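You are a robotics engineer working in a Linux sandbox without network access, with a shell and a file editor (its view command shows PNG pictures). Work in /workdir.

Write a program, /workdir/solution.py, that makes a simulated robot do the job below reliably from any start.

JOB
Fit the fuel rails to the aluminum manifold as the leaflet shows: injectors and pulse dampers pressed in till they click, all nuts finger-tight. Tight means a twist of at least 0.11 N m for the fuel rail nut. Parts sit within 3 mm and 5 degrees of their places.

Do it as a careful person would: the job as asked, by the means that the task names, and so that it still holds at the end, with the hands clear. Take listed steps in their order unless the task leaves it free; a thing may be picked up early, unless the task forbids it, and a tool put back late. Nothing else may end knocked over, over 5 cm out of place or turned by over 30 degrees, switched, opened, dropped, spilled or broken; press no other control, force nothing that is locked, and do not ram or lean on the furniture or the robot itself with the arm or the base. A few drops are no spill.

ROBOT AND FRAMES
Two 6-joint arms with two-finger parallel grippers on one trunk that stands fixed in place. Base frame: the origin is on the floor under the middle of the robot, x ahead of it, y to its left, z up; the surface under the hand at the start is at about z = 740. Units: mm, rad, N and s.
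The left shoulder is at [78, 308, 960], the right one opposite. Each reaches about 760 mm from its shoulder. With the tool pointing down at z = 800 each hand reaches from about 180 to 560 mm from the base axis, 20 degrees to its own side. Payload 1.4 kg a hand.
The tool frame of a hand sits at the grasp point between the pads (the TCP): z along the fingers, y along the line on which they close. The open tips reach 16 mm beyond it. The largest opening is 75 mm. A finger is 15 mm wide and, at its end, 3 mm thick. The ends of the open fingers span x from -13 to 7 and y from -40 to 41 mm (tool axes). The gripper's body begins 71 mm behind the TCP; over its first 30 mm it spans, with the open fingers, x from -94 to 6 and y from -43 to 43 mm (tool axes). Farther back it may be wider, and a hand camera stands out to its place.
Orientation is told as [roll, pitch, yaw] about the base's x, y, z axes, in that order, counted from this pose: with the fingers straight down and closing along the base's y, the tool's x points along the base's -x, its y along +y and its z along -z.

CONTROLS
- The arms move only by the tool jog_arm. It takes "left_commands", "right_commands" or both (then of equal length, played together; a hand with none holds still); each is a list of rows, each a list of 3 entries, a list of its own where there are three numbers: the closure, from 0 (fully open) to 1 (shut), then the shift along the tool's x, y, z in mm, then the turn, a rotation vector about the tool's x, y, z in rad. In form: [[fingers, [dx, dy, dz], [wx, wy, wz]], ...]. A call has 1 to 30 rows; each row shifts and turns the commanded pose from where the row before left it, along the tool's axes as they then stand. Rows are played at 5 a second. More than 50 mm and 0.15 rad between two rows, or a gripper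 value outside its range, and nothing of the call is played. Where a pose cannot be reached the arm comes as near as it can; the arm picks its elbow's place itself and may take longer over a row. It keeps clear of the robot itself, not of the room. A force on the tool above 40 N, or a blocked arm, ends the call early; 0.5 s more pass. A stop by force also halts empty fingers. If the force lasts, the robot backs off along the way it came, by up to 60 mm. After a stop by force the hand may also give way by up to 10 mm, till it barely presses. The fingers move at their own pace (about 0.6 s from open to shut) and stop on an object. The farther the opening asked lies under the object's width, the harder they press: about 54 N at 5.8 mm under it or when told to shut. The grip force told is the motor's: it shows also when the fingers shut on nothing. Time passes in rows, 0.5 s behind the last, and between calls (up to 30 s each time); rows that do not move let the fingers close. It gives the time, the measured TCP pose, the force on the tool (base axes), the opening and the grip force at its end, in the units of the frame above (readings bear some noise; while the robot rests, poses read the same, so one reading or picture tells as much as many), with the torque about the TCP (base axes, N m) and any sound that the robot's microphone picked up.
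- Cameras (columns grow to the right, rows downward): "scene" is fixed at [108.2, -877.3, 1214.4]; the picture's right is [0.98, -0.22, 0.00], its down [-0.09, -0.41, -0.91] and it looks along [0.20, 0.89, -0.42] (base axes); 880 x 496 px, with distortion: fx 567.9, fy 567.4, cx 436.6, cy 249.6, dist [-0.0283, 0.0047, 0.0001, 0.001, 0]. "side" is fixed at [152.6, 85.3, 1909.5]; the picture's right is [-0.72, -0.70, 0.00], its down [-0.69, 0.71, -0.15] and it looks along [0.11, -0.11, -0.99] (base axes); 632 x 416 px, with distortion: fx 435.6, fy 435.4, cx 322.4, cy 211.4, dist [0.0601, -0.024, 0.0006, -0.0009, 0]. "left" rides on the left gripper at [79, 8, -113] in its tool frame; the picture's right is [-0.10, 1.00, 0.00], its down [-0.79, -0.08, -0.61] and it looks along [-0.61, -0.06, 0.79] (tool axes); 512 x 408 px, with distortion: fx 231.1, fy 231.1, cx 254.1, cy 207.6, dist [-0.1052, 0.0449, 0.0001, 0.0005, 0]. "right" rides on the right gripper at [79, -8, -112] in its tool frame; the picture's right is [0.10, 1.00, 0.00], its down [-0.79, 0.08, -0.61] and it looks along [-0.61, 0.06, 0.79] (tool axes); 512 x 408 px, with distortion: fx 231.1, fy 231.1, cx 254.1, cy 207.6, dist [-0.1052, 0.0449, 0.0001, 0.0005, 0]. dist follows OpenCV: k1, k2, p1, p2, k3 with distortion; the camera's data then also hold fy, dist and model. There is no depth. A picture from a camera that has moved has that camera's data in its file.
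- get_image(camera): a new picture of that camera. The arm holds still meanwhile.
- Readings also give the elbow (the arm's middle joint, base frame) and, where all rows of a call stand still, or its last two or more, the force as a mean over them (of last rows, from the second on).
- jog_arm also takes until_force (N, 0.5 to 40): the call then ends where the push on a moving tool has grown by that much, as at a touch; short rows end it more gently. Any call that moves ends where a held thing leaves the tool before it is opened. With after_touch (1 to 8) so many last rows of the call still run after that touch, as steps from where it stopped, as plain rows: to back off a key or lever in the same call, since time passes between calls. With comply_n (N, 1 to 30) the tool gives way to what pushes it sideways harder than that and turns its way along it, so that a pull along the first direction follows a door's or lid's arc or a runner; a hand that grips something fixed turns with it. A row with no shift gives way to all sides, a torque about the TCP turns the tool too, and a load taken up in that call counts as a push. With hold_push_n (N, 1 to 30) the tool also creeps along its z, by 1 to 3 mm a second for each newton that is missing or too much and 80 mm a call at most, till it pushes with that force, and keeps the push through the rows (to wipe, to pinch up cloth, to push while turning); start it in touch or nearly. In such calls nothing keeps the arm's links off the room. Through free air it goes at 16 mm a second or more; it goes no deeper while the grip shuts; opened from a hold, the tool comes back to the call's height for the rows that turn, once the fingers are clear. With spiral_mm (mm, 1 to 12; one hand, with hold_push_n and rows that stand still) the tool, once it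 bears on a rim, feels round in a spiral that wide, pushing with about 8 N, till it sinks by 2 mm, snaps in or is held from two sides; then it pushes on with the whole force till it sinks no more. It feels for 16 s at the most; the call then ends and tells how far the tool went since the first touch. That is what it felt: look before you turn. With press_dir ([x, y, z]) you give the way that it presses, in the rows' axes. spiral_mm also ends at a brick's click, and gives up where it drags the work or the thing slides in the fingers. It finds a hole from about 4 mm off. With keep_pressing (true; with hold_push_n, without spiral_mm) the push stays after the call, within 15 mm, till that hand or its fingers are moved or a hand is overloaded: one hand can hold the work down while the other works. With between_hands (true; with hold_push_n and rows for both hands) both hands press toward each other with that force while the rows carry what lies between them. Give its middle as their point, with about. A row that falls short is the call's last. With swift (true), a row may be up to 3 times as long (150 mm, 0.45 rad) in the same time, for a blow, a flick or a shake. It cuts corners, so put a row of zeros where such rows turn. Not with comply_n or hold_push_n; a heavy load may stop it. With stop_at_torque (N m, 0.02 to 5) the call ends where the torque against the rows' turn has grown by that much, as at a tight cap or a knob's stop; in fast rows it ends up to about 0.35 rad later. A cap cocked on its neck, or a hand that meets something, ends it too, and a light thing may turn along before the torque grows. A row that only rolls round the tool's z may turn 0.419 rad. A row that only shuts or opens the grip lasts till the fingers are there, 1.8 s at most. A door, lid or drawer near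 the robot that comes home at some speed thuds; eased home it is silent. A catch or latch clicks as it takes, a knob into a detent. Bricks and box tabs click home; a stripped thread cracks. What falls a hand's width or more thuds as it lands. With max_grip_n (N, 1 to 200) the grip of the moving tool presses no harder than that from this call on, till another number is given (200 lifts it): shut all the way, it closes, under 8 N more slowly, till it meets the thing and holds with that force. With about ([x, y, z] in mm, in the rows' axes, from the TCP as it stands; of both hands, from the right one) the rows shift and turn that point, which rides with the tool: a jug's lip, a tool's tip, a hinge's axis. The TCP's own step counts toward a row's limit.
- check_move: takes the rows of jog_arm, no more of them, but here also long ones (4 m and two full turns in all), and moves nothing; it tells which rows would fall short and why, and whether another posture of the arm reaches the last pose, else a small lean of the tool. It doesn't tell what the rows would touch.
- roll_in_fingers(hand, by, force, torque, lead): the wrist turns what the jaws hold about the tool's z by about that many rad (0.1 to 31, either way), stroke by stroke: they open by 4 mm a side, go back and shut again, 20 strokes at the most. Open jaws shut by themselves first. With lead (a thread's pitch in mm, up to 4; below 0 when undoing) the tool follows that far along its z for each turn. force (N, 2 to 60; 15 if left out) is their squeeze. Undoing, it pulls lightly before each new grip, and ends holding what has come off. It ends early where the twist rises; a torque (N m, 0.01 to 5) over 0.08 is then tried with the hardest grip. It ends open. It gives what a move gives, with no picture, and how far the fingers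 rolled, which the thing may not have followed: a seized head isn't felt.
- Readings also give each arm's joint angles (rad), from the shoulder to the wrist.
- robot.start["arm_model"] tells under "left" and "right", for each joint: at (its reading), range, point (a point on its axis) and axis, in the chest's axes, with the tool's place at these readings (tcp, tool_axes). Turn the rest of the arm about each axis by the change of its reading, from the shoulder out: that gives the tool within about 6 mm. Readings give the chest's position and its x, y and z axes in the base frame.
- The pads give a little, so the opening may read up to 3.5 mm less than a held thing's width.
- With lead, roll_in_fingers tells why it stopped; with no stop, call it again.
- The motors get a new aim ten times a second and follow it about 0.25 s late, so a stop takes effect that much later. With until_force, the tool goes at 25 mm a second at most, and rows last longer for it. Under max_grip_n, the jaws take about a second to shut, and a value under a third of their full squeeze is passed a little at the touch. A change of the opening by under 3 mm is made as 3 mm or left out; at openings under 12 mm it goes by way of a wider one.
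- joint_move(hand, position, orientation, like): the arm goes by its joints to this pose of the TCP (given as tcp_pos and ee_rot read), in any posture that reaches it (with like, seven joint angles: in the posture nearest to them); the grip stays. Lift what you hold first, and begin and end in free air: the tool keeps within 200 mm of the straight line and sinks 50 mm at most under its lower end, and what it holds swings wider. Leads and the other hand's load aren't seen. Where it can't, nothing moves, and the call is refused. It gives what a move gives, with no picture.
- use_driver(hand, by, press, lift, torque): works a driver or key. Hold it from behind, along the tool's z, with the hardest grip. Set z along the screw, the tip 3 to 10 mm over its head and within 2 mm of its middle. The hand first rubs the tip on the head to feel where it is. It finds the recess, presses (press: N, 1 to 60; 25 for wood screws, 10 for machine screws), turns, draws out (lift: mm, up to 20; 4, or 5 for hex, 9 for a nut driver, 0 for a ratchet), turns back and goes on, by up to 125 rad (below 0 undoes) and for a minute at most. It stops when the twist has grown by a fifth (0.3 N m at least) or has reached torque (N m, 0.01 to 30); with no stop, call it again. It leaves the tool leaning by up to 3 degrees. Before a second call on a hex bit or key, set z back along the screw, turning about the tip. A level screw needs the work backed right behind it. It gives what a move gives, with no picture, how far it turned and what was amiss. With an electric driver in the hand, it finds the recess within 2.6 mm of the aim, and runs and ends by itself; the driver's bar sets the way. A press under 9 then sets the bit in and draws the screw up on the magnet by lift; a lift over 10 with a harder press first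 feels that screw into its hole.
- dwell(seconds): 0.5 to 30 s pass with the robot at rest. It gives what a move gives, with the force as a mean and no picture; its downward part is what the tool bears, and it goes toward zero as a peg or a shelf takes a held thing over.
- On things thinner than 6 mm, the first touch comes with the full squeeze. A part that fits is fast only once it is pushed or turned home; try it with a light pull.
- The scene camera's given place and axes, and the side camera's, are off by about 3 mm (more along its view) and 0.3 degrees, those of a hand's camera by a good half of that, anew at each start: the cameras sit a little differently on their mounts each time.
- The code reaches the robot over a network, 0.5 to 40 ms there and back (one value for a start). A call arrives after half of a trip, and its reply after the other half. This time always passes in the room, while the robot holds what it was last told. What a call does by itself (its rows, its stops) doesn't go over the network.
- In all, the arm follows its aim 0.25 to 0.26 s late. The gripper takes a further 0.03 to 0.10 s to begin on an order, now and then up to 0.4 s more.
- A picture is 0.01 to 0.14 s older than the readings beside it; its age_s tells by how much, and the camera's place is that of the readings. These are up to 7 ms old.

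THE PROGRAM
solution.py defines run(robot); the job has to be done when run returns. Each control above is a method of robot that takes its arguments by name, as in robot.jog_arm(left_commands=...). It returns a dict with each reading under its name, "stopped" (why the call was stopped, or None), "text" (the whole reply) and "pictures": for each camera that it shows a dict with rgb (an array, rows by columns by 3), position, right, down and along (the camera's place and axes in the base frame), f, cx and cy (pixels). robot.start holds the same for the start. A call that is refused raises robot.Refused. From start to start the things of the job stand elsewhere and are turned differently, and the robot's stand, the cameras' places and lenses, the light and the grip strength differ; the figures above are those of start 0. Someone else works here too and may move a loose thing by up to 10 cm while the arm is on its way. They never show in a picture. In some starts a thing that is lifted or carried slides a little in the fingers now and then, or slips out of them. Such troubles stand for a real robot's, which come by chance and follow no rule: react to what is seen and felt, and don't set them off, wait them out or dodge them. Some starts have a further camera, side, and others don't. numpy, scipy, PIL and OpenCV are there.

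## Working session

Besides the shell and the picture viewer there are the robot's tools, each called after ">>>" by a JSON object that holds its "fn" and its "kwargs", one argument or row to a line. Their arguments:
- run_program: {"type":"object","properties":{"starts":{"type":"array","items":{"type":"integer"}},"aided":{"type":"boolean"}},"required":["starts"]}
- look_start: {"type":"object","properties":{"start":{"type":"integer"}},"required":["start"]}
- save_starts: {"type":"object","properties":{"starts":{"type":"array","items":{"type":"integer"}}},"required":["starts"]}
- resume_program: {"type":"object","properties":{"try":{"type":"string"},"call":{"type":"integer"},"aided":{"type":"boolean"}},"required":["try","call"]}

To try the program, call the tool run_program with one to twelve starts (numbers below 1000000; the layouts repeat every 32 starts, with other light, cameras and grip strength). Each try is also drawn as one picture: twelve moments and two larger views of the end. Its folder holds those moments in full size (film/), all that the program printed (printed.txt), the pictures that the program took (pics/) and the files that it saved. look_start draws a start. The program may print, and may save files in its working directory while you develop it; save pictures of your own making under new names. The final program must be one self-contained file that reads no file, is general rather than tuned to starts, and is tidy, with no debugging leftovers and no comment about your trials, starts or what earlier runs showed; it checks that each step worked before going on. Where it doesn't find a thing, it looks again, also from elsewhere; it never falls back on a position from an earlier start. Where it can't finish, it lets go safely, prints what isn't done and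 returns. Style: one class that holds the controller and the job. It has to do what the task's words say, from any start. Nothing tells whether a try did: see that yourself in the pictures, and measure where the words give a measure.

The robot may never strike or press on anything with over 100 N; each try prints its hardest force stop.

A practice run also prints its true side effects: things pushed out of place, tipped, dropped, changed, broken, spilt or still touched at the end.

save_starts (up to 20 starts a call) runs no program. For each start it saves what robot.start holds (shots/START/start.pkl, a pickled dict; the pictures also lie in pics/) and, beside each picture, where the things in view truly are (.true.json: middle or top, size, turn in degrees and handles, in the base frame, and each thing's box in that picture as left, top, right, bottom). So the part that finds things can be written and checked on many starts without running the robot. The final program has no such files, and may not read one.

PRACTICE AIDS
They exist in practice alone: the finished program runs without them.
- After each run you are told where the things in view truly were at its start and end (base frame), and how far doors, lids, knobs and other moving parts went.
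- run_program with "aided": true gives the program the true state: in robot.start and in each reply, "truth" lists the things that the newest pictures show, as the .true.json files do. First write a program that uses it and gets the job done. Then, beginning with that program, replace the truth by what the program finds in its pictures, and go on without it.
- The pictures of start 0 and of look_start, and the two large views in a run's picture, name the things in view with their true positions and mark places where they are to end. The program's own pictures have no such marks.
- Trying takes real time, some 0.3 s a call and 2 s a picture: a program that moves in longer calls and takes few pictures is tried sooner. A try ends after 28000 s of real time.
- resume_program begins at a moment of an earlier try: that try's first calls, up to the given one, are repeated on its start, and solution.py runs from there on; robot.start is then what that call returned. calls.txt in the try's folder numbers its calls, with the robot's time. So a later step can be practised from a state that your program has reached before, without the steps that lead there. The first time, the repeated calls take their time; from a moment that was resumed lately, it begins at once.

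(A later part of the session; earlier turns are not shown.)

```bash
cd /workdir; cat src/b_arm.py; cat ed.py; cat make_final.py; cat src/z_dev.py
```

```text
# ---------------------------------------------------------------------------
# The arms: their geometry, the errors of their readings, and the room they take
# ---------------------------------------------------------------------------

SIDES = {"left": 1, "right": -1}
JOINTS = [(2, (0, 0, 0)), (1, (20, 0, 0)), (1, (0, 0, 264)), (1, (245, 0, 60)), (0, (0, 0, -74)), (2, (0, 0, 0))]
FINGERS_DOWN = pose(np.diag([-1.0, 1.0, -1.0]))
FLANGE = shift(-44, 0, -166.3) @ FINGERS_DOWN
LOWEST = np.array([-2.4, -1.2, -1.1, -3.0, -1.5, -2.03])
HIGHEST = np.array([2.4, 2.0, 1.4, -0.06, 1.5, 2.03])
STRAIGHT = 1.33  # how far back the elbow turns till the arm is straight
MASSES = [(1, 1.2, (0, 0, 132)), (2, 1.0, (122, 0, 30)), (3, 0.45, (0, 0, -44)), (6, 0.9, (-40, 0, -105))]
JOINT_STIFFNESS = np.array([80.0, 80.0, 80.0, 20.0, 10.0, 5.0])
JOINT_DELAY = np.array([0.06, 0.06, 0.06, 0.15, 0.18, 0.2])
DEAD_BAND = np.array([0.0065, 0.0065, 0.007, 0.01, 0.01, 0.01])
WIDEST = 75.0
TRUNK_GUARD = 1.0
BENCH = 740.0

# How far each unknown of an arm may be off: base, joint zeros, sag per N m, play, and the camera's mount.
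ARM_SPREAD = np.r_[20, 20, 10, 0.02, 0.02, 0.002, np.full(6, 0.06), 1e-5, 0.001, 0.001, 0.01, 0.01, 1e-5,
                   np.full(6, 0.002), np.full(3, 1.2), np.full(3, 0.003)]
USUAL_ERRORS = np.r_[np.zeros(13), 0.0009, 0.0009, 0.009, 0.009, np.zeros(13)]


def spin(axis, angles):
    """Rotations about one coordinate axis, for any array of angles."""
    T = np.tile(np.eye(4), np.shape(angles) + (1, 1))
    i, j = (axis + 1) % 3, (axis + 2) % 3
    T[..., i, i] = T[..., j, j] = np.cos(angles)
    T[..., j, i] = np.sin(angles)
    T[..., i, j] = -T[..., j, i]
    return T


def shoulder(side):
    return np.array([60.0, 300.0 * side, 960.0])


def frames(side, angles):
    """The frames of the six joints and of the tool, for any array of joint angles."""
    T, chain = shift(shoulder(side)), []
    for k, (axis, offset) in enumerate(JOINTS):
        T = T @ shift(offset) @ spin(axis, angles[..., k])
        chain.append(T)
    return np.stack(chain + [T @ FLANGE], -3)


def forward(side, angles):
    return frames(side, angles)[..., 6, :, :]


def backward(side, T):
    """The joint angles for any array of tool poses; NaN where out of reach."""
    wrist = T @ inverse(FLANGE)
    x, y, z = np.moveaxis(wrist[..., :3, 3] - shoulder(side), -1, 0)
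    pan = np.arctan2(y, x)
    M = spin(2, -pan) @ wrist
    pitch = np.arctan2(M[..., 0, 2], M[..., 2, 2])
    out, up = np.hypot(x, y) - 20 + 74 * np.sin(pitch), z + 74 * np.cos(pitch)
    span = np.hypot(out, up)
    cosine = (264 ** 2 + span ** 2 - 245 ** 2 - 60 ** 2) / (2 * 264 * span)
    lift = np.arctan2(out, up) - np.arccos(np.where(np.abs(cosine) < 1, cosine, np.nan))
    slope = np.arctan2(60, 245) - np.arctan2(up - 264 * np.cos(lift), out - 264 * np.sin(lift))
    return np.stack([pan, lift, slope - lift, pitch - slope, -np.arcsin(np.clip(M[..., 1, 2], -1, 1)),
                     np.arctan2(M[..., 1, 0], M[..., 1, 1])], -1)


def slack(arm, angles):
    """The least distance of any joint from its limits, as read and as it truly stands; negative where out of reach.

    An offset that folds the wrist in leaves the elbow straighter and the wrist nearer its stop than they read.
    """
    fold = max(arm.errors[9], 0.0)
    true = angles + arm.errors[6:12]
    true[..., 2] -= 0.8 * fold
    true[..., 3] += 0.42 * fold / np.maximum(np.sin(angles[..., 2] + STRAIGHT), 0.1)
    room = np.minimum(np.minimum(angles, true) - LOWEST, HIGHEST - np.maximum(angles, true))
    return np.nan_to_num(room.min(-1), nan=-1.0)


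def joint_axes(chain):
    return np.stack([chain[..., k, :3, axis] for k, (axis, _) in enumerate(JOINTS)], -2)


def torques(chain, point, force):
    """The joints' torques, in N m, from a force at a point."""
    return (joint_axes(chain) * np.cross(point[..., None, :] - chain[..., :6, :3, 3], force)).sum(-1) / 1000


def weight_torques(side, angles):
    chain = frames(side, angles)
    return sum(torques(chain, (chain[..., link, :3, :] @ np.r_[place, 1]), -9.81 * mass * Z) * (np.arange(6) <= link)
               for link, mass, place in MASSES)


def joint_lag(arm, angles, ways, load=0.0):
    """How far the joints trail their commands as they move in these ways, with further torques to bear."""
    weight = weight_torques(arm.side, angles)
    friction = arm.friction + 0.16 * np.abs(weight - load) / JOINT_STIFFNESS
    return arm.droop + (load - 0.03 * weight) / JOINT_STIFFNESS + ways * friction


def true_base(arm, errors):
    return shift(errors[:3]) @ turn(errors[3:6], shoulder(arm.side))


def true_frames(arm, angles, pull=0.0, errors=None):
    """Where the arm truly is at these readings; pull is each motor's way of pulling, from -1 to 1."""
    errors = arm.errors if errors is None else errors
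    bend = errors[6:12] + errors[12:18] * weight_torques(arm.side, angles) + errors[18:24] * pull
    return true_base(arm, errors) @ frames(arm.side, angles + bend)


def true_mount(arm, errors=None):
    return nudged(arm.mount, (arm.errors if errors is None else errors)[24:])


def readings_for(arm, T, sag=True):
    """The readings at which the tool truly has these poses."""
    angles = backward(arm.side, inverse(true_base(arm, arm.errors)) @ T) - arm.errors[6:12]
    return angles - arm.errors[12:18] * weight_torques(arm.side, angles) if sag else angles


def usual_mount(side):
    right, along = unit([-0.0975 * side, 0.9952, 0]), unit([-0.6091, -0.0597 * side, 0.7909])
    down = unit(np.cross(along, right))
    return pose(np.array([right, down, np.cross(right, down)]).T, (78.96, 7.67 * side, -112.27))


def tool_at(point, yaw=0.0, lean=0.0, roll=0.0):
    """A tool pose that leans its fingers out along a heading and is rolled about them."""
    return shift(point) @ spin(2, yaw) @ spin(1, -np.asarray(lean)) @ spin(2, roll) @ FINGERS_DOWN


# A finger's sections from its tip back: z, front x, back x and thickness, in the tool's axes.
FINGER = np.array([(14.7, 6.6, -5.0, 2.8), (-4, 7.1, -20.0, 5.3), (-22, 7.7, -31.6, 10.2),
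                   (-44, 8.3, -52.0, 18.9), (-58, 8.7, -76.0, 21.0), (-71, 9.1, -90.0, 20.0)])
PALM = body([slab("robot", 51, 43, -92, -68, place=shift(-39, 0, 0)), rod("robot", 29, -200, -90, shift(-44, 0, 0))], 8)
FINGER_SHAPES = [body([solid("robot", [(x, side * y, z) for z, *xs, thick in pair for x in xs for y in (0, thick)])
                       for pair in zip(FINGER, FINGER[1:])]) for side in (-1, 1)]


def hand_scene(T, opening):
    return [(PALM, T)] + [(shape, T @ shift(0, side * opening / 2, 0)) for side, shape in zip((-1, 1), FINGER_SHAPES)]


def finger_balls():
    """Balls (x, y, z, radius) that fill the finger on the +y side, from its face outward."""
    balls = []
    for z in (13.3, 9, 4, -2, -9, -17, -27, -39, -52, -64):
        front, back, thick = (np.interp(-z, -FINGER[:, 0], FINGER[:, k]) for k in (1, 2, 3))
        count = int((front - back - thick) / (thick + 1.5)) + 2
        balls += [(x, thick / 2, z, thick / 2) for x in np.linspace(back + 0.6 * thick, front - thick / 2, count)]
    return np.array(balls + [(x, 1.5, 14.6, 1.5) for x in (-5, 5)] + [(-84, 10, -63, 11)])


FINGER_BALLS = finger_balls()
HAND_BALLS = np.vstack([FINGER_BALLS * [1, -1, 1, 1], FINGER_BALLS,
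                        [(x, y, -80, 15) for x in np.linspace(-79, 0, 4) for y in np.linspace(-31, 31, 4)],
                        [(-44, 0, z, 33) for z in (-110, -140, -170)],
                        [(x, x / 10, -128 + x / 9, 10) for x in (0, 20, 40, 60)], [(83, 8, -119, 20)]])
BALL_TRAVEL = np.sign(HAND_BALLS[:, 1]) * (np.arange(len(HAND_BALLS)) < 2 * len(FINGER_BALLS)) / 2
LINK_BALLS = [(1, (0, 0, z), 45) for z in (150, 210, 264)] + [
    (2, (x, 0, 60), 40) for x in (20, 75, 130, 185, 245)] + [(3, (0, 0, -40), 42), (3, (0, 0, -74), 42)]
LINK_SHAPES = [(1, body([rod("robot", 45, -30, 300, sides=8)], 99)),
               (2, body([rod("robot", 42, -30, 285, shift(0, 0, 55) @ turn(Y * np.pi / 2), 8)], 99)),
               (3, body([rod("robot", 45, -110, 30, sides=8)], 99)),
               (6, body([slab("robot", 52, 20, -145, -98, place=shift(52, 0, 0))], 99))]
HAND_GUARD = body([lathe("robot", [(-200, 75), (-70, 75), (15, 45)], shift(-20, 0, 0), 12)], 99)
TRUNK = body([slab("robot", 121, 432, 794, 857, place=shift(42, 0, 0)), rod("robot", 40, 857, 1900, shift(-53, 0, 0), 8),
              *[rod("robot", 48, 857, 990, shift(60, y, 0), 12) for y in (-300, 300)]], 99)


def arm_balls(side, chain, opening, load=np.zeros((0, 4))):
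    """Centres and radii of the balls of an arm and its load, for any array of postures.

    The radii hold a margin that grows with the distance from the fingertips.
    """
    hand = (HAND_BALLS[:, :3] + np.multiply.outer(np.multiply.outer(opening, BALL_TRAVEL), Y)) * [1, side, 1]
    axes, origin = np.swapaxes(chain[..., 6, :3, :3], -1, -2), chain[..., 6, None, :3, 3]
    centres = [hand @ axes + origin, load[:, :3] @ axes + origin]
    centres += [(chain[..., link, :3, :] @ np.r_[place, 1])[..., None, :] for link, place, _ in LINK_BALLS]
    margin = 0.045 * np.maximum(np.linalg.norm(HAND_BALLS[:, :3], axis=1) - 15, 0)
    return np.concatenate(centres, -2), np.r_[HAND_BALLS[:, 3] + margin, load[:, 3], [r for _, _, r in LINK_BALLS]]


def room_for(arm, angles, scene, opening, load=np.zeros((0, 4)), horizon=30.0):
    """The least clearance of an arm from a scene, from the bench and from the trunk, in each of these postures."""
    centres, radii = arm_balls(arm.side, true_frames(arm, angles), opening, load)
    gaps = centres[..., 2] - BENCH - radii
    for group in (radii < 12, radii >= 12):
        points = centres[..., group, :]
        gap = clearance(points.reshape(-1, 3), scene, horizon + radii[group].max()).reshape(points.shape[:-1])
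        gaps[..., group] = np.minimum(gaps[..., group], gap - radii[group])
    told = arm_balls(arm.side, frames(arm.side, angles), opening, load)[0]
    guard = clearance(told.reshape(-1, 3), [(TRUNK, np.eye(4))], 90).reshape(gaps.shape) - radii - TRUNK_GUARD
    return np.minimum(np.minimum(gaps, guard).min(-1), horizon)
def path(f): return f if '/' in f else '/workdir/src/'+f+('' if f.endswith('.py') else '.py')
def sub(f,a,b):
    f=path(f);s=open(f).read();assert s.count(a)==1,(s.count(a),a);open(f,'w').write(s.replace(a,b))
def between(f,a,b,new):
    "replace from the start of a up to (not including) b"
    f=path(f);s=open(f).read();assert s.count(a)==1,(s.count(a),a);i=s.index(a);j=s.index(b,i+len(a)) if b else len(s);open(f,'w').write(s[:i]+new+s[j:])
A,B,C,D,E,F,G,H='a_geometry b_arm c_vision d_parts e_finder f_plan g_job h_hand'.split()
import glob,re,sys
src=''.join(open(f).read() for f in sorted(glob.glob('/workdir/src/*.py')) if 'z_dev' not in f)
out=[l for l in src.split('\n') if not re.match(r'\s*(log\(|keep\(|DEBUG\.append|HOOK\[|A = np\.array|fits\[0\]\.rivals)',l)]
s='\n'.join(out).rstrip()+'\n';compile(s,'final','exec');open(sys.argv[1] if len(sys.argv)>1 else '/workdir/final.py','w').write(s);print(len(out),'lines')


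import pickle, sys, time, os
DEBUG = []
T0 = time.time()
JOB = [None]
HOOK = [lambda *a: 0] * 2


def tell(h):
    T=h.pose@h.grasp;a=h.site.anchor
    return f"{h.arm.name[0]}@{'rack' if a is RACK else 'seat' if a else ''}{h.pose[:2,3].round().astype(int)} t{np.degrees(np.arccos(np.clip(h.pose[2,2],-1,1))):.0f} l{np.degrees(np.arccos(-T[2,2])):.0f} w{h.width:.1f}"
np.set_printoptions(precision=2, suppress=True, linewidth=170)


def log(*words):
    job = JOB[0]
    print("%4.0f #%d" % (job.reply["clock"] if job else 0, getattr(getattr(job, "robot", 0), "calls", 0)), *words, flush=True)


def keep(view):
    view.number = JOB[0].robot.calls
    os.makedirs("views", exist_ok=True)
    slim = {k: x for k, x in vars(view).items() if k not in ("likeness", "own", "arm", "image")}
    slim.update(name=view.arm.name, errors=view.arm.errors.copy(), mount=view.arm.mount, side=view.arm.side,
                jpg=cv2.imencode(".png", np.clip(view.image + 0.5, 0, 255).astype(np.uint8))[1])
    pickle.dump(slim, open("views/%d.pkl" % view.number, "wb"))
```

```bash
cd /workdir; sed -n 300,385p src/g_job.py; sed -n 1,330p src/h_hand.py
```

```text
            log("MISHAP", step.__name__, mishap)
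            self.trouble = mishap
        for arm in self.arms:
            way_out, arm.way_out = arm.way_out, None
            if way_out:
                self.attempt(way_out)
        return False

    # ----- Looking -----

    def look(self, arm):
        """A picture from the hand, placed by what is known of the arm's errors."""
        for _ in range(4):
            view = view_of(self.robot.get_image(camera=arm.name)["pictures"][arm.name])
            drift = view.pose[:3, 3] - (arm.tool @ usual_mount(arm.side))[:3, 3] - arm.bias
            if np.linalg.norm(drift) < 0.7:
                arm.bias += 0.3 * drift
                break
            log("   drift", drift)
            self.play(arm, [arm.command])
        view.arm, view.angles, view.pull = arm, arm.angles, self.pull(arm)
        view.wood = wood_tint(view)
        view.opening = arm.opening
        self.placed(view)
        view.own = [(shape, inverse(view.pose) @ T) for shape, T in
                    hand_scene(self.tool(arm), arm.opening) + self.shapes_of(self.other(arm))]
        keep(view)
        return view

    def placed(self, view):
        view.pose = true_frames(view.arm, view.angles, view.pull)[6] @ true_mount(view.arm)
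        return view

    def viewpoints(self, arm, point, distances, count=400, without=(), lowest=SAFE_HEIGHT):
        """Random clear postures in which the hand's camera has the point in plain sight."""
        draw = self.random.uniform
        T = tool_at((0, 0, 0), heading(point - shoulder(arm.side)) + draw(-1, 1, count), draw(-0.4, 0.9, count),
                    draw(-1.8, 1.8, count))
        T[:, :3, 3] = point - (T[:, :3, :3] @ (arm.mount[:3, 3] + GAZE * draw(*distances, (count, 1)))[..., None])[..., 0]
        angles = readings_for(arm, T)
        able = (slack(arm, angles) > 0.08) & (angles[:, 2] > -0.85) & (T[:, 2, 3] > BENCH + lowest)
        rays = (T[able] @ arm.mount)[:, :3, 3] - point
        angles = angles[able][cast(point, unit(rays), self.scene(without=without))[0] > np.linalg.norm(rays, axis=1)]
        scene = self.scene(arm if self.other(arm).held else None)
        return angles[self.room(arm, angles, scene) > min(arm.doubt + 10, 29)] if len(angles) else angles

    def fixed_views(self, fresh=True):
        """Pictures from the cameras that stand in the room."""
        pictures = {name: picture for name, picture in self.robot.start["pictures"].items() if name not in SIDES}
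        if fresh:
            pictures = {name: self.robot.get_image(camera=name)["pictures"][name] for name in pictures}
        views = [view_of(picture) for picture in pictures.values()]
        for view in views:
            view.wood = wood_tint(view)
        return views

    def find_manifold(self, views):
        """Seeks the manifold all over these pictures; gives whether it was found."""
        prior = stiffness([20, 20, 0.1], [1e-3, 1e-3, 0.1])
        scene = [thing for arm in self.arms for thing in self.shapes_of(arm)] * (self.manifold is not None)
        best = max((fit([view], MANIFOLD, spot_manifold(view), prior, scene, (4, 3, 2, 2)) for view in views),
                   key=lambda found: found.score)
        log("manifold", best.scores, best.pose[:3, 3], heading(best.pose[:3, 0]))
        if best.score > 0.3:
            self.move_manifold(best.pose)
        return best.score > 0.3

    def move_manifold(self, T):
        """Lists the manifold, with all that is fitted to it, at a new pose."""
        for part in self.parts:
            if part.seat:
                part.pose = levelled(T) @ inverse(self.manifold) @ part.pose
        self.manifold = levelled(T)
        self.bench = self.manifold if self.bench is None else self.bench

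    def seek_manifold(self):
        """Looks for the manifold with the arms out of the way, then from the hands."""
        for arm in self.arms:
            self.attempt(self.park, arm)
        if self.find_manifold(self.fixed_views()):
            return
        for arm in self.arms:
            self.go(arm, backward(arm.side, tool_at((380, 80 * arm.side, BENCH + 230), -0.3 * arm.side, 0.1)))
            if self.find_manifold([self.look(arm)]):
                return
            self.park(arm)

    # ----- Handling -----

    def stations(self, part):
        """The sites where a part can be set down to be taken anew."""
        kind, scene = part.kind, self.scene(without=[part])
        cells = bench_cells(self.bench, 15, 10.0)
        room = np.minimum(clearance(cells, scene, 180), bench_margin(self.bench, cells) - 15) - kind.shape.radius
        out = np.linalg.norm(cells[:, None, :2] - [shoulder(side)[:2] for side in SIDES.values()], axis=2)
        merit = np.minimum(room, 45) / 15 - np.abs(out.min(1) - 350) / 80 + 1.5 * (out.max(1) < 560)
        merit += np.minimum(bench_margin(self.bench, cells), 110) / 25
        merit = np.where((room > 16) & (cells[:, 0] > 225), merit, -np.inf)
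        sites = []
        for _ in range(3 if kind.name == "rail" else 9):
            if np.isinf(merit.max()):
                break
            spot = cells[merit.argmax()]
            merit[np.linalg.norm(cells - spot, axis=1) < 75] = -np.inf
            for rest in kind.rests:
                for yaw in SPINS[:1 if kind.round and abs(rest.up[2]) > 0.9 else None:2]:
                    T = yaw @ swing(rest.up, Z)
                    tipped = [set_down(kind, turn(rest.tilt * axis) @ T, (*spot[:2], BENCH))
                              for axis in SPINS[::2, :3, 0] if rest.tilt and abs(axis @ T[:3, 2]) < 0.1]
                    sites.append(site(set_down(kind, T, (*spot[:2], BENCH)), toll=rest.toll, tipped=tipped))
        for T in self.sockets(kind) if kind.name == "injector" else ():
            if clearance(apply(T, [(0, 0, 30)]), scene, 30)[0] > 10:
                sites += [site(T @ yaw, COLLAR, 1.0, RACK) for yaw in SPINS[::2]]
        return sites

    def depth_of(self, part):
        """How far a loose part has to be lifted to be out of the hole that it stands in."""
        point = apply(part.pose, part.kind.shape.corners)
        point = point[point[:, 2].argmin()]
        return max(max(self.levels_at(point, 0)) - point[2], 0.0)

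    def plan(self, part, seat, arm=None, leeway=None):
        """The cost and the holds that bring a part to a seat, from where it lies or from the hand of an arm.

        With leeway, makeshift grasps are tried too, and the hand may give up that much of its margin.
        """
        sites = [site(part.pose, self.depth_of(part), shunned=part.shunned),
                 site(self.manifold @ seat.place, seat.depth, anchor=seat, shunned=seat.shunned)]
        scene, more, held = self.scene(without=[part]), [], None
        if arm:
            held = int(arm is self.arms[1])
            more = [Record(tools=[arm.grasp], widths=[arm.opening], demerits=[0.0], plays=[min(PLAY, WIDEST - arm.opening)])]
        elif leeway is not None:
            more = makeshift_grasps(self.arms, part, sites[0].depth, scene, self.random)
        cost, holds = plan_moves(self.arms, part.kind, sites, scene, more, held, leeway or 0)
        if cost > (5 if arm else 9):
            cost, holds = plan_moves(self.arms, part.kind, sites + self.stations(part), scene, more, held, leeway or 0)
        return cost, holds

    def confirm(self, part, views):
        """Refines a resting part's pose from near pictures, and gives the small move that it made."""
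        kind, T, scene = part.kind, part.pose, self.scene(without=[part])
        found = fit(views[:1], kind.shape, T, resting_prior(T), scene, (10, 7, 5, 3, 2, 2), most=300)
        if len(views) > 1:
            found = fit(views, kind.shape, found.pose, stiffness([6, 6, 3], [0.025, 0.025, 0.3]), scene, (5, 4, 3, 2, 2), T, 300)
        merit = found.score * paint_shown(views[0], kind, found.pose, scene)[1]
        old, new = apply(T, kind.shape.middle), apply(found.pose, kind.shape.middle)
        log("   confirm", kind.name, round(merit, 2), np.array(found.scores), new - old)
        DEBUG.append((views[-1], kind, found))
        if merit < 0.33 and not (self.doubt(part, views[0]) and part.kind is kind and
                                 clearance(apply(part.pose, kind.spots), [(kind.shape, found.pose)]).max() < 1):
            raise Mishap("the part isn't where it was")
        twist = swing(T[:3, 2], found.pose[:3, 2]) if kind.round else found.pose @ inverse(T)
        yaw = 0 if kind.round and abs(T[2, 2]) > 0.9 else turn_of(twist)[2]
        move = shift(new - old) @ turn(yaw * Z, old)
        part.pose = move @ T
        return move

    def measure_grasp(self, arm, view, doubt=1.0):
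        """Finds how the held part sits in the fingers; gives whether it is seen."""
        kind, tool = arm.held.kind, view.pose @ inverse(true_mount(arm))
        T = tool @ inverse(arm.grasp if doubt > 1 else arm.first_grasp)
        spread = np.array([2.5 * doubt, 0.7, 2.5 * doubt, 0.03, 0.1 * doubt, 0.03])
        prior = stiffness(spread[:3], spread[3:], tool[:3, :3])
        own = T[:3, 2] if kind.name == "injector" else T[:3, 0] * (kind.name == "rail")
        turns = np.linalg.inv(prior[3:, 3:]) + np.outer(own, own) * (0.1 * doubt) ** 2
        prior[3:, 3:] = np.linalg.inv(turns)
        prior, best = pivoted(prior, tool[:3, 3] - T[:3, 3]), None
        for attempt in range(8):
            step = self.random.normal(0, 1.5 * spread) * (attempt > 0)
            guess = tool @ shift(step[:3]) @ turn(step[3:]) @ inverse(arm.grasp)
            found = fit([view], kind.shape, guess, prior, self.scene(), (8, 5, 3, 2, 2), mean=T, most=300)
            best = found if best is None or found.score > best.score else best
            if best.score > 0.55:
                break
        change = inverse(arm.grasp) @ inverse(best.pose) @ tool
        log("   grasp", attempt, round(best.score, 2), round(best.count), change[:3, 3], turn_of(change) * 57)
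        DEBUG.append((view, kind, best))
        seen = best.score > 0.3 or best.score > 0.15 and np.linalg.norm(difference(best.pose, T) * [1, 1, 1, 30, 30, 30]) < 2
        if seen:
            arm.grasp = inverse(best.pose) @ tool
            if np.linalg.norm(difference(best.pose, T) * [1, 1, 1, 50, 50, 50]) > 3:
                arm.first_grasp = arm.grasp
        return seen

    def face(self, part, hold):
        """Brings the hand before a part that it is to take, as far open as there is room for.

        Gives the picture from there and, where that is taken from low down, one from higher up before it.
        """
        arm, scene = hold.arm, self.scene(without=[part])
        angles = readings_for(arm, hold.pose @ hold.grasp @ np.array([shift(0, 0, -back) for back in (0, 15, STAND_OFF)]))
        plays = [play for play in (18, 15, 12, hold.play) if hold.play <= play <= max(WIDEST - hold.width, hold.play)]
        rooms = [room_for(arm, angles, scene, hold.width + play, horizon=4).min() for play in plays]
        hold.play = next(play for play, room in zip(plays, rooms) if not room < rooms[-1] - 0.2)
        arm.closure = max(1 - (hold.width + hold.play) / WIDEST, 0.0)
        tool, views = hold.pose @ hold.grasp @ shift(0, 0, -STAND_OFF), []
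        higher = readings_for(arm, shift(0, 0, 60) @ tool)
        if (not part.seat and unit((tool @ arm.mount)[:3, 3] - apply(part.pose, part.kind.shape.middle))[2] < 0.55
                and slack(arm, higher) > 0 and self.room(arm, higher, scene) > 3):
            self.go(arm, higher)
            views.append(self.look(arm))
        self.go(arm, angles[-1])
        return views + [self.look(arm)]

    def close_on(self, part, hold, target):
        """Comes in to the target and shuts the fingers on the part."""
        arm, way = hold.arm, target[:3, 2]
        arm.way_out = lambda: self.let_go(hold)
        self.glide(arm, self.settle(arm, target @ shift(0, 0, 7 - STAND_OFF), -7 * way, 1.5) @ target, speed=0.25)
        if np.linalg.norm((inverse(target) @ self.tool(arm))[:3, 3] * [1, 0.7, 0.5]) > 1.2:
            self.settle(arm, target, -8 * way, 1.1, tries=2)
        miss, part.worth = (inverse(target) @ self.tool(arm))[:3, 3], 0.1
        if miss[2] < -6:
            log("   blocked", miss)
            raise Mishap("the fingers don't get round the part")
        self.grip(arm, 0, max_grip_n=14 if part.kind.name == "nut" else 200)
        log("   shut", round(arm.opening, 1), round(hold.width, 1), round(hold.play), miss)
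        if not -5 < arm.opening - hold.width < 2.5:
            raise Mishap("the fingers didn't meet the part as they should")
        arm.held, arm.grasp, part.worth = part, hold.grasp @ shift(miss[0], 0, miss[2]), 0.5

    def take(self, part, hold):
        """Picks a part up as planned."""
        arm, target = hold.arm, hold.pose @ hold.grasp
        part.shunned.append((arm, target))
        views = [view for view in self.face(part, hold)
                 if shown(view, apply(part.pose, part.kind.spots), self.scene(without=[part])).mean() > 0.2]
        if views:
            target = self.confirm(part, views) @ target
        self.close_on(part, hold, target)
        arm.source, arm.taken_at, arm.first_grasp, arm.tries, arm.way_out = hold, self.tool(arm), arm.grasp, 0, None
        self.glide(arm, shift(0, 0, hold.site.depth + HOVER) @ self.tool(arm))
        if part.kind.name == "nut":
            self.grip(arm, 0, max_grip_n=200)
        self.measure_grasp(arm, self.look(arm))

    def doubt(self, part, view):
        """Gives whether a picture shows a listed part anew; if it doesn't, the part has to be looked for."""
        part.worth = 0.1
        self.notice(view)
        shown_anew = part.worth > 0.1
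        if not shown_anew and self.listed(part):
            self.inspect(part)
        return shown_anew

    def let_go(self, hold):
        """Opens the fingers and draws them back."""
        arm, tool = hold.arm, self.tool(hold.arm)
        if arm.held:
            arm.held.pose, arm.held = tool @ inverse(arm.grasp), None
        arm.way_out = None
        self.grip(arm, hold.width + hold.play)
        self.glide(arm, tool @ shift(0, 0, -STAND_OFF))

    def put_back(self, arm):
        """Returns the held part to where it was taken."""
        part, hold = arm.held, arm.source
        self.go(arm, readings_for(arm, shift(0, 0, hold.site.depth + HOVER) @ arm.taken_at))
        self.settle(arm, shift(0, 0, hold.site.depth + 3) @ arm.taken_at, 6 * Z)
        self.glide(arm, arm.taken_at, speed=0.15)
        self.let_go(hold)
        self.doubt(part, self.look(arm))

    def lose(self, arm):
        """Notes that a part has left the fingers: it may be in the seat under it, else it has to be looked for."""
        part, arm.held = arm.held, None
        part.pose = self.tool(arm) @ inverse(arm.grasp)
        for seat in self.seats[part.kind.name]:
            if not (part.seat or seat.part) and np.hypot(*(self.manifold @ seat.place - part.pose)[:2, 3]) < 15:
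                self.occupy(seat, part)
        if not part.seat:
            self.leads.append(apply(part.pose, part.kind.shape.middle))
            self.forget(part)

    def anchor_seen(self, view, anchor):
        """How the picture shows the manifold or the board that a site belongs to moved from its listed pose."""
        if anchor is None:
            return np.eye(4)
        shape, T = next(((board.shape, T) for board, T in self.boards if board is anchor), (MANIFOLD, self.manifold))
        scene = [thing for thing in self.scene() if thing[0] is not shape] + self.loads()
        tilt = 0.01 if shape is MANIFOLD else 0.003
        found = fit([view], shape, T, stiffness([4, 4, 2], [tilt, tilt, 0.01]), scene, (8, 5, 3, 2, 2), most=900)
        if found.score < 0.45:
            wider = fit([view], shape, T, stiffness([15, 15, 2], [tilt, tilt, 0.06]), scene, (24, 16, 10, 6, 4, 3, 2, 2))
            found = max(found, wider, key=lambda found: found.score)
        log("   anchor", round(found.score, 2), round(found.count), difference(found.pose, T) * [1, 1, 1, 57, 57, 57])
        DEBUG.append((view, Record(shape=shape, name="anchor"), found))
        if found.score < (0.35 if shape is MANIFOLD else 0.2):
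            if found.count < 25:
                return np.eye(4)
            self.remedy = self.seek_manifold if shape is MANIFOLD else self.survey
            raise Mishap("the place for the part isn't where it was")
        if found.score > 0.45 and np.linalg.norm(difference(found.pose, T) * [1, 1, 0, 0, 0, 120]) > 6:
            if shape is MANIFOLD:
                self.move_manifold(found.pose)
            self.boards = [(board, levelled(found.pose) if board is anchor else U) for board, U in self.boards]
            raise Mishap("the place for the part has moved")
        return found.pose @ inverse(T)

    def look_aside(self, arm):
        """A picture of what an arm holds by the other hand, across the first one's line of sight; or None."""
        other, kind, tool = self.other(arm), arm.held.kind, self.tool(arm)
        T = tool @ inverse(arm.grasp)
        options = self.viewpoints(other, T[:3, 3], (170, 260), 2500, lowest=60)[:150]
        if not len(options):
            return None
        eyes, spots = (true_frames(other, options)[:, 6] @ other.mount)[:, :3, 3], apply(T, kind.spots[:30])
        scene = self.scene() + self.shapes_of(arm)
        shares = [(cast(eye, unit(spots - eye), scene)[0] > np.linalg.norm(spots - eye, axis=1)).mean() for eye in eyes]
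        across = np.cross(unit(eyes - T[:3, 3]), unit((tool @ arm.mount - T)[:3, 3]))
        merits = np.linalg.norm(across, axis=1) * np.sqrt(shares) / np.linalg.norm(eyes - T[:3, 3], axis=1)
        view = self.look(other) if self.attempt(self.travel, other, options[merits.argmax()]) else None
        log("   aside", len(options), unit(eyes[merits.argmax()] - T[:3, 3]), round(merits.max() * 200, 2), round(shares[merits.argmax()], 2))
        self.park(other)
        return view

    def measure_depth(self, arm, tool, way, view):
        """Finds from a side view how far along a line of sight the held part sits; gives whether it is seen."""
        kind, T, scene, fits = arm.held.kind, tool @ inverse(arm.grasp), self.scene(), []
        prior = stiffness([1.2, 1.2, 2], 0.02, swing(Z, way)[:3, :3])
        for depth in range(-8, 9, 2):
            found = fit([view], kind.shape, shift(depth * way) @ T, prior, scene, (3, 2, 2), most=200)
            depth, painted = way @ (found.pose - T)[:3, 3], paint_shown(view, kind, found.pose, scene)[1]
            fits.append((found.score * np.sqrt(found.count) * painted * np.exp(-(depth / 12) ** 2), depth))
        merit, depth = max(fits)
        log("   depth", round(merit, 2), round(depth, 1))
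        if merit > 0.5:
            arm.grasp = arm.first_grasp = inverse(shift((depth + 0.4) * way) @ T) @ tool
        return merit > 0.5

    def sight(self, hold):
        """Measures the held part and its site in one picture; gives the pose that the part is to take.

        A picture tells least along its line of sight. Where that matters, the other hand takes a second one.
        """
        arm, anchor = hold.arm, hold.site.anchor
        view = self.look(arm)
        move = self.anchor_seen(view, anchor)
        if not (self.measure_grasp(arm, view) or self.measure_grasp(arm, view, 2.5)):
            raise Mishap("the part isn't seen in the fingers")
        hold.blind = unit((self.tool(arm) @ inverse(arm.grasp) - view.pose)[:3, 3])
        HOOK[1](self, hold, move, [view])
        if hold.site.depth and (arm.tries > 1 or arm.held.kind.name == "nut" and hold.blind[2] > -0.6):
            aside = self.look_aside(arm)
            if aside:
                aside.pose = move @ inverse(self.anchor_seen(aside, anchor)) @ aside.pose
                aside.own = aside.own[:3] + [(shape, inverse(aside.pose) @ T) for shape, T in self.shapes_of(arm)]
                if self.measure_depth(arm, view.pose @ inverse(true_mount(arm)), hold.blind, aside):
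                    hold.blind = 0.01 * hold.blind
                HOOK[1](self, hold, move, [view, aside])
        return move @ hold.pose

    def offset(self, arm, place):
        """How far the held part's foot stands from a place."""
        return (self.tool(arm) @ inverse(arm.grasp) - place)[:3, 3]

    def rise(self, arm, place, height):
        """Lifts the hand straight up till its part would be so high over a place."""
        self.glide(arm, shift(0, 0, max(height - self.offset(arm, place)[2], 1)) @ self.tool(arm))

    def withdraw(self, hold, place):
        """Lifts the held part off its site after a mishap; one that sticks there is let go."""
        arm, depth = hold.arm, hold.site.depth
        for _ in range(2):
            if arm.held and self.attempt(self.rise, arm, place, depth + HOVER) and self.offset(arm, place)[2] > depth + 3:
                return
        if arm.held:
            self.lose(arm)
        self.let_go(hold)

    def hover(self, hold):
        """Carries the held part to just above its site, and gives the pose that it is to take there."""
        arm = hold.arm
        self.go(arm, readings_for(arm, shift(0, 0, hold.site.depth + HOVER) @ hold.pose @ arm.grasp))
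        place = self.sight(hold)
        angles = readings_for(arm, place @ arm.grasp)
        if slack(arm, angles) < -0.02 or room_for(arm, angles, self.scene(), arm.opening) < (-3 if hold.site.depth else -7):
            log("   askew", slack(arm, angles))
            raise Mishap("the part sits too far askew in the fingers")
        arm.way_out = lambda: self.withdraw(hold, place)
        return place

    def seek(self, hold, place, low, is_in, reach, tries):
        """Sets the held part on the mouth of its site, each time where that most likely is, till it is found in.

        It is let down to the height low. Reach is how near it has to come.
        """
        arm, depth, touches, errors = hold.arm, hold.site.depth, [], [0 * Z]
        sight = hold.blind
        for _ in range(tries):
            step = likeliest(sight, touches, reach, 0.7 + 0.2 * arm.tries) - np.clip(np.mean(errors, axis=0), -3, 3)
            aim = shift(step) @ place @ arm.grasp
            aim = self.settle(arm, shift(0, 0, depth + 3) @ aim, 6 * Z, 0.7, inverse(arm.grasp)[:3, 3]) @ aim
            for _ in range(2):
                self.glide(arm, shift(0, 0, low) @ aim, speed=0.1)
                if self.offset(arm, place)[2] < depth + 2:
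                    break
            touches.append(self.offset(arm, place) * [1, 1, 0])
            errors.append(touches[-1] - step)
            A = np.array([unit(sight * [1, 1, 0]), np.cross(Z, unit(sight * [1, 1, 0])), Z])
            log("   peck", len(touches), round(sight[2], 2), A @ step, A @ self.offset(arm, place) - depth * Z, arm.force)
            if is_in(aim):
                log("   IN", arm.held.kind.name, len(touches), A @ self.offset(arm, place) - depth * Z)
                return
            self.rise(arm, place, depth + 7)
        raise Mishap("the part doesn't go into its place")

    def wriggle(self, arm, goal, down, aside):
        """Bears down on the held part and urges it round in a circle, so that its chamfers can guide it.

        A rail is also rocked about the line of its tabs.
        """
        foot, ways = inverse(arm.grasp)[:3, 3], np.vstack([np.zeros(3), SPINS[::3, :3, 0], SPINS[:6:3, :3, 0], np.zeros((2, 3))])
        rock = 0.05 * ways[:, 1] * (arm.held.kind.name == "rail")
        goals = [goal @ inverse(arm.grasp) @ turn(angle * X, np.array([0, -24, 29.6])) @ arm.grasp for angle in rock]
```

```bash
cd /workdir; sed -n 330,730p src/h_hand.py
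```

```text
        goals = [goal @ inverse(arm.grasp) @ turn(angle * X, np.array([0, -24, 29.6])) @ arm.grasp for angle in rock]
        self.bear(arm, goals, aside * ways - down * Z, foot)

    def lower(self, hold, place, bottom=-1.5):
        """Feels the held part into the mouth of its site and lets it down as far as it goes freely."""
        arm, depth = hold.arm, hold.site.depth
        inside = depth - (6.5 if arm.held.kind.name == "rail" else 3.5 if arm.held.kind.name == "damper" else 5)

        def is_in(aim):
            if inside - 0.5 < self.offset(arm, place)[2] < depth - 1.5:
                self.glide(arm, shift(0, 0, inside - 6.5) @ aim, speed=0.1)
                log("      deeper", self.offset(arm, place) - depth * Z, arm.force)
            for aside in (2.5, 4.0) if arm.held.kind.name != "injector" else ():
                if self.offset(arm, place)[2] > inside - 0.5 and np.hypot(*self.offset(arm, place)[:2]) < 4:
                    self.wriggle(arm, shift(0, 0, depth - 3) @ aim, 5, aside)
                    log("      wriggle", self.offset(arm, place) - depth * Z, arm.force)
            off = self.offset(arm, place)
            return off[2] < inside and np.hypot(*off[:2]) < 6

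        if depth:
            self.seek(hold, place, inside - 3, is_in, 1.6, 3 + 2 * arm.tries)
        here = self.tool(arm) if depth else place @ arm.grasp
        for height in (24, 11, bottom) if depth > 30 else (bottom,):
            self.glide(arm, shift(0, 0, height + (place @ arm.grasp - here)[2, 3]) @ here, speed=0.15)
            if self.offset(arm, place)[2] > height + 4:
                break
        log("   down", difference(self.tool(arm) @ inverse(arm.grasp), place) * [1, 1, 1, 57, 57, 57], arm.force)

    def press(self, arm, place, most):
        """Pushes the held part down, harder and harder till it clicks, and eases off; gives how high it stayed."""
        here, foot, clicks = self.tool(arm), inverse(arm.grasp)[:3, 3], self.clicks
        for low in np.arange(0, most, 8.0):
            self.bear(arm, [here] * 4, np.outer(low + np.array([3, 6, 8, 8]), -Z), foot)
            height = self.offset(arm, place)[2]
            log("   press", low + 8, round(height, 1), difference(self.tool(arm), here) * [1, 1, 1, 57, 57, 57], arm.force)
            if self.clicks > clicks:
                break
        self.bear(arm, [here] * 4, np.outer([0.6 * low, 0.3 * low, 1, 1], -Z), foot)
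        return height

    def holds_fast(self, arm):
        """Whether the held part withstands a light pull."""
        here, foot = self.tool(arm), inverse(arm.grasp)[:3, 3]
        self.bear(arm, [here] * 5, np.outer([2, 4, 6, 6, 6], Z), foot)
        risen = (self.tool(arm) - here)[2, 3]
        self.glide(arm, here, speed=0.15)
        log("   pull", risen)
        return risen < 4.5

    def click_in(self, arm, place):
        """Presses the held injector or damper in till it clicks."""
        clicks = self.clicks
        try:
            self.press(arm, place, 32)
        except Mishap:
            if not arm.held:
                raise
        if self.clicks == clicks and not (self.offset(arm, place)[2] < 3 and self.holds_fast(arm)):
            raise Mishap("the part doesn't click")

    def push_rail_down(self, arm, place):
        """Presses the cups of the held rail onto the injectors."""
        for allowed in (-0.5, 1.5, 3.0):
            if self.press(arm, place, 16) < allowed:
                return
            self.wriggle(arm, self.tool(arm), 9, 4)
            log("      wriggle", self.offset(arm, place), arm.force)
        raise Mishap("the rail doesn't sit on the injectors")

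    def screw(self, arm, angle):
        """Turns the held nut clockwise about its axis, bearing down on it."""
        here = self.tool(arm)
        centre = apply(here @ inverse(arm.grasp), 0 * Z)
        self.glide(arm, *[turn(-yaw * Z, centre) @ here for yaw in np.linspace(0, angle, 8)[1:]], speed=0.6, push=4.0)

    def start_nut(self, hold):
        """Sets a nut on the tip of its stud and turns it till the thread has caught it."""
        arm, place, depth = hold.arm, self.manifold @ hold.site.anchor.place, hold.site.depth
        start, width, _ = self.stroke_of(arm, place, arm.grasp, self.scene())
        log("RANGE", np.degrees([start, width]))
        if width < 0.5:
            raise Mishap("the nut can't be turned in this grasp")

        def is_in(aim):
            self.screw(arm, 0.5)
            slid = self.offset(arm, place)[2] < -5.5
            log("      screwed", self.offset(arm, place))
            if self.holds_fast(arm):
                return True
            if slid:
                self.rise(arm, place, depth + HOVER)
                arm.grasp = arm.first_grasp = turn(np.pi * X, arm.held.kind.shape.middle) @ arm.grasp
                arm.way_out = None
                raise Mishap("the nut is upside down")
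            return False

        hold.pose = place @ spin(2, start)
        self.seek(hold, self.hover(hold), depth - 4.3, is_in, 1.0, 4)
        if width > 0.9:
            self.screw(arm, width - 0.7)

    def install(self, hold):
        """Puts the held part into its seat. An injector is only stood there, a nut only started."""
        arm, part, seat, clicks = hold.arm, hold.arm.held, hold.site.anchor, self.clicks
        seat.shunned.append((arm, hold.pose @ arm.grasp))
        if part.kind.name == "nut":
            self.start_nut(hold)
        else:
            place = self.hover(hold)
            self.lower(hold, place, 2.0 if part.kind.name == "injector" else -1.5)
            if part.kind.name == "spacer" and self.offset(arm, place)[2] > seat.depth - 12:
                raise Mishap("the spacer doesn't go down")
            if part.kind.name == "rail":
                self.push_rail_down(arm, place)
            if part.kind.name == "damper" and self.clicks == clicks:
                self.click_in(arm, place)
            seat.done = part.kind.name == "damper" or part.kind.name == "injector" and self.clicks > clicks
        arm.held = None
        self.occupy(seat, part)
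        self.let_go(hold)

    def leave(self, hold):
        """Sets the held part down at a station."""
        part, place = hold.arm.held, self.hover(hold)
        self.lower(hold, place)
        self.let_go(hold)
        part.pose, part.shunned, part.seen_from = hold.site.pose if hold.tipped else place, [], []
        part.support = {guise(part.kind, part.pose): SURE / 2}
        if hold.tipped:
            self.doubt(part, self.look(hold.arm))

    def occupy(self, seat, part):
        part.pose, part.seat, seat.part, seat.shunned = self.manifold @ seat.place, seat, part, []

    def vacate(self, seat):
        """Notes that a part has left its seat, and where to look for it."""
        self.forget(seat.part)
        self.leads.append(seat.part.pose[:3, 3])
        seat.part, seat.shunned = None, []

    # ----- Checking and pressing home -----

    def sight_seated(self, seat, view):
        """Finds how the part of a seat stands, and gives how the picture shows the manifold moved."""
        part, kind, move = seat.part, seat.part.kind, self.anchor_seen(view, seat)
        place, scene = move @ self.manifold @ seat.place, self.scene(without=[part])
        tilt, twist = 0.01 if kind.name == "nut" else 0.04, 0.6 * (kind.name == "injector")
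        prior = stiffness([0.8, 0.8, 1.5 if twist else 3], [tilt, tilt, 0.01 + twist / 2])
        found = max((fit([view], kind.pinched, place @ shift(0, 0, height) @ spin(2, yaw), prior, scene, (5, 4, 3, 2, 2), most=400)
                     for height in seat.heights for yaw in np.unique(np.linspace(-twist, twist, 7))), key=lambda found: found.score)
        share, painted = paint_shown(view, kind, found.pose, scene)
        off = inverse(place) @ found.pose
        log("   seated", kind.name, np.array([found.score, share, painted]), difference(found.pose, place) * [1, 1, 1, 57, 57, 57])
        DEBUG.append((view, Record(shape=kind.pinched, name=kind.name), found))
        if share > 0.1 and painted * (0.3 + found.score) < 0.2:
            self.vacate(seat)
            raise Mishap(f"the {kind.name} isn't in its place")
        height = off[2, 3]
        if kind.name == "nut":  # its turns tell its height better than a picture, which shows it rather low
            height = np.clip((part.pose - self.manifold @ seat.place)[2, 3], height - 1, height + 4)
        part.pose = (self.manifold @ seat.place @ shift(0, 0, np.clip(height, seat.heights[0], seat.heights[-1]))
                     @ spin(2, heading(off[:3, 0]) * bool(twist)))
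        return move

    def finish(self, seat):
        """Looks at a part that was put into its seat, and presses it home unless it is there."""
        part, place, name = seat.part, self.manifold @ seat.place, seat.part.kind.name

        def demerit(ways):
            if name == "injector":
                return 5 * np.abs(ways @ self.manifold[:3, 0]) + 2 * (1 - ways[:, 2])
            return 6 * np.abs(ways[:, 2] - 0.6)

        view = self.look_at(part, apply(place, (6, 0, 45) if name == "injector" else part.kind.shape.middle),
                            (200, 250) if name == "rail" else (140, 190), demerit,
                            sorted(self.arms, key=lambda arm: np.linalg.norm(arm.tool[:3, 3] - place[:3, 3])))
        if not view:
            raise Mishap(f"the {name} can't be seen in its place")
        self.sight_seated(seat, view)
        if not (name == "spacer" or name == "rail" and (part.pose - place)[2, 3] < 2.5):
            self.press_home(seat)
        seat.done, part.pose = True, place

    def press_home(self, seat):
        """Takes a part that stands loosely in its seat anew, turns it the right way and presses it in."""
        part, kind, place = seat.part, seat.part.kind, self.manifold @ seat.place
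        sites = [site(part.pose), site(place, anchor=seat, shunned=seat.shunned, width=ACROSS_PLUG * (kind.name == "injector"))]
        holds = plan_moves(self.arms, kind, sites, self.scene(without=[part]))[1]
        if not holds:
            part.seat, seat.part = None, None
            raise Mishap(f"the {kind.name} can't be pressed as it stands")
        hold, arm = holds[0], holds[0].arm
        log("PRESS", tell(hold))
        seat.shunned.append((arm, holds[1].pose @ hold.grasp))
        move = self.anchor_seen(self.face(part, hold)[-1], seat)
        self.close_on(part, hold, move @ hold.pose @ hold.grasp)
        for _ in range(3 * (kind.name == "injector")):
            here = self.tool(arm)
            error = heading((inverse(move @ place) @ here @ inverse(arm.grasp))[:3, 0])
            log("   yaw", np.degrees(error).round(1))
            if abs(error) > 0.012:
                self.glide(arm, *[turn(-share * error * Z, apply(here @ inverse(arm.grasp), 0 * Z)) @ here for share in (0.5, 1)])
        (self.push_rail_down if kind.name == "rail" else self.click_in)(arm, move @ place)
        seat.done, arm.held = True, None
        self.let_go(hold)

    # ----- Tightening -----

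    def stroke_of(self, arm, place, grasp, scene):
        """The widest turn of the hand about a nut's axis: the heading that it starts from, its width and its strain."""
        free, angles = free_to_turn(arm, place @ spin(2, np.radians(np.arange(0, 360, 5))) @ grasp, scene)
        runs = [list(rows) for able, rows in itertools.groupby(range(144), lambda k: free[k % 72]) if able]
        rows = np.array(max(runs, key=len, default=[0]))
        steps = min(len(rows) - 1, 36)
        steps -= steps % 12 if steps >= 12 else 0
        strains = np.convolve(np.nan_to_num(strain(arm, angles[rows % 72])), np.ones(steps + 1) / (steps + 1), "valid")
        return np.radians(5 * rows[strains.argmin() + steps]), np.radians(5 * steps), strains.min()

    def plan_strokes(self, seat):
        """The best way to turn the nut of a seat."""
        place = self.manifold @ seat.place @ shift(0, 0, seat.heights[0])
        scene, ways = self.scene(without=[seat.part]), []
        for arm, grasp in itertools.product(self.arms, TURNING_GRASPS):
            start, width, demerit = self.stroke_of(arm, place, grasp, scene)
            demerit += 0.5 * np.arccos(-grasp[2, 2]) + sum(np.exp(-((grasp - T)[:3, :3] ** 2).sum() / 0.05)
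                                                           for other, T in seat.shunned if other is arm)
            if width > 0.6:
                ways.append((demerit + 3 / width, Record(arm=arm, grasp=grasp, start=start, width=width)))
        if not ways:
            raise Mishap("no hand can turn the nut")
        return min(ways, key=lambda way: way[0])[1]

    def tighten(self, seat):
        """Runs a nut down its stud, stroke by stroke, till it is so tight that the fingers ride up its corners."""
        way, nut = self.plan_strokes(seat), seat.part
        arm, move, turned, higher = way.arm, np.eye(4), np.inf, 0.0
        log("STROKES", arm.name, np.degrees([way.start, way.width, np.arcsin(way.grasp[2, 0])]))
        seat.shunned.append((arm, way.grasp))

        def at(yaw, up=0.0):
            return shift(0, 0, higher + up) @ move @ nut.pose @ spin(2, yaw) @ way.grasp

        def left():
            return nut.pose[2, 3] - BENCH - TAB_TOP

        def back_off():
            self.grip(arm, NUT_GAP, max_grip_n=200)
            self.glide(arm, shift(0, 0, 22) @ self.tool(arm))

        def stroke():
            """Turns the nut as far as the hand can or till the fingers ride up, and swings the open fingers back."""
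            openings, drop = [arm.opening], min(way.width * PITCH / (2 * np.pi), left())
            yaws = np.linspace(way.start, way.start - way.width, int(np.ceil(way.width / 0.36)) + 1)
            for leg in [yaws[1:]] if left() > 1.5 else yaws[1:, None]:
                self.glide(arm, *[at(yaw, -drop * (way.start - yaw) / way.width) for yaw in leg], speed=0.8,
                           push=3.0 * (left() > 6.5))
                openings.append(arm.opening)
                if left() <= 1.5 and arm.opening > min(openings) + 0.55:
                    seat.firm += 1
                    break
            log("   stroke", round(left(), 1), round(higher, 1), miss, np.array(openings), arm.moment[2], seat.firm)
            nut.pose = shift(0, 0, -drop) @ nut.pose
            if seat.firm < 2:
                self.grip(arm, NUT_GAP)
                self.glide(arm, *[at(yaw) for yaw in yaws[yaws > leg[-1]][::-1]], speed=1.0)
                self.learn_lag(arm, readings_for(arm, at(way.start - 0.2)))

        arm.closure = 1 - NUT_GAP / WIDEST
        self.go(arm, readings_for(arm, at(way.start, 22)))
        arm.way_out = back_off
        for _ in range(int(70 / max(way.width, 1.0))):
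            if turned > 10:
                move, turned = self.sight_seated(seat, self.look(arm)), 0.0
            if np.linalg.norm((at(way.start) - self.tool(arm))[:3, 3]) > 1.8:
                self.settle(arm, at(way.start), 4 * Z, 1.2)
            miss = (at(way.start) - self.tool(arm))[:3, 3]
            if np.linalg.norm(miss) > 6:
                raise Mishap("the fingers don't get round the nut")
            self.grip(arm, 0, max_grip_n=NUT_GRIP)
            if 10 < arm.opening < 17:
                on_flange = arm.opening > 15.05
                stroke()
                higher, turned = np.clip(higher + (0.8 if on_flange else -0.1), -1, 3), turned + way.width
            elif arm.opening < 10 and higher > -1:
                higher = max(higher - 2, -2)
                self.grip(arm, NUT_GAP)
            else:
                log("   opening", arm.opening, miss)
                raise Mishap("the fingers didn't meet the nut as they should")
            if seat.firm >= 2:
                break
        arm.way_out = None
        back_off()
        self.sight_seated(seat, self.look(arm))
        if seat.firm < 2 or left() > 2:
            seat.firm = 0
            raise Mishap("the nut isn't tight")
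        seat.done = True

    # ----- The steps of the leaflet -----

    def is_behind(self, part):
        x, y, _ = apply(inverse(self.manifold) @ part.pose, part.kind.shape.middle)
        return x > 84 and abs(y) < 200

    def fetch(self, kind, seat):
        """Picks up the part that is best brought to a seat; first those to which fitted parts would bar the way."""
        self.examine(kind.paint)
        if self.leads or not self.loose(kind):
            self.search(kind)
            self.examine(kind.paint)
        behind = [part for part in self.loose(kind) if self.is_behind(part)]
        for parts, leeway in [(behind, None), (behind, 2.0), (self.loose(kind), None), (self.loose(kind), 2.0 + seat.misses)]:
            plans = [(self.plan(part, seat, leeway=leeway), part) for part in parts]
            plans = [(cost + 3 * len(part.shunned), holds, part) for (cost, holds), part in plans if holds]
            if plans:
                cost, holds, part = min(plans, key=lambda plan: plan[0])
                log("PLAN", kind.name, np.array([plan[0] for plan in plans]), " | ".join(map(tell, holds)))
                if len(part.shunned) >= 4:
                    self.forget(part)
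                    raise Mishap("the part can't be picked up")
                return self.take(part, holds[0])
        seat.misses += 1
        for part in self.loose(kind):
            self.inspect(part)
        if seat.misses % 3 == 2 and not self.leads:
            self.search(kind)
        raise Mishap("no part is within reach")

    def deliver(self, arm, seat):
        """Brings the held part to its seat, or to the next station on its way there."""
        cost, holds = self.plan(arm.held, seat, arm)
        log("PLAN", round(cost, 1), " | ".join(map(tell, holds)))
        arm.tries += 1
        if not holds or arm.tries > 3:
            self.put_back(arm)
        elif len(holds) == 1:
            self.install(holds[0])
        else:
            self.leave(holds[0])

    def fill(self, kind, seat):
        """Works at a seat till it is done, going on from wherever a mishap leaves things."""
        for _ in range(30):
            if self.reply["clock"] > PATIENCE:
                raise Mishap("time is up")
            if seat.misses > 6:
                break
            arm = next((arm for arm in self.arms if arm.held), None)
            if self.remedy:
                self.remedy = None if self.attempt(self.remedy) else self.remedy
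            elif arm:
                self.attempt(self.deliver, arm, seat)
            elif seat.part:
                self.attempt(self.tighten if kind.name == "nut" else self.finish, seat)
            else:
                self.attempt(self.fetch, kind, seat)
            if seat.done:
                log("DONE", kind.name)
                return
        raise Mishap(self.trouble)

    def get_bearings(self):
        """Finds the manifold, learns the arms' errors by it, and finds all else on the bench."""
        views = self.fixed_views(fresh=False)
        for arm in self.arms:
            self.fit_mount(arm)
        if not self.find_manifold(views):
            self.seek_manifold()
        self.fixtures = [(wedge(420), self.manifold @ shift(140, 0, 0))]
        for arm in self.arms:
            views += self.calibrate(arm)[::2]
            if len(arm.sightings) < 4:
                raise Mishap("the manifold isn't seen from the hands")
        self.find_leaflet(views)
        self.survey()

    def assemble(self):
        self.get_bearings()
        HOOK[0](self, "bearings")
        for name, row in self.seats.items():
            for seat in row:
                self.fill(self.kinds[name], seat)
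            HOOK[0](self, name)

    def run(self):
        """Does the job as far as it can be done, and ends with the hands empty and clear."""
        if not self.attempt(self.assemble):
            left = {name: sum(not seat.done for seat in row) for name, row in self.seats.items()}
            print(f"Not done ({self.trouble}):", ", ".join(f"{count} x {name}" for name, count in left.items() if count))
        for arm in self.arms:
            if arm.held:
                self.attempt(self.put_back, arm)
            self.attempt(self.park, arm)


def run(robot):
    Job(robot).run()
```

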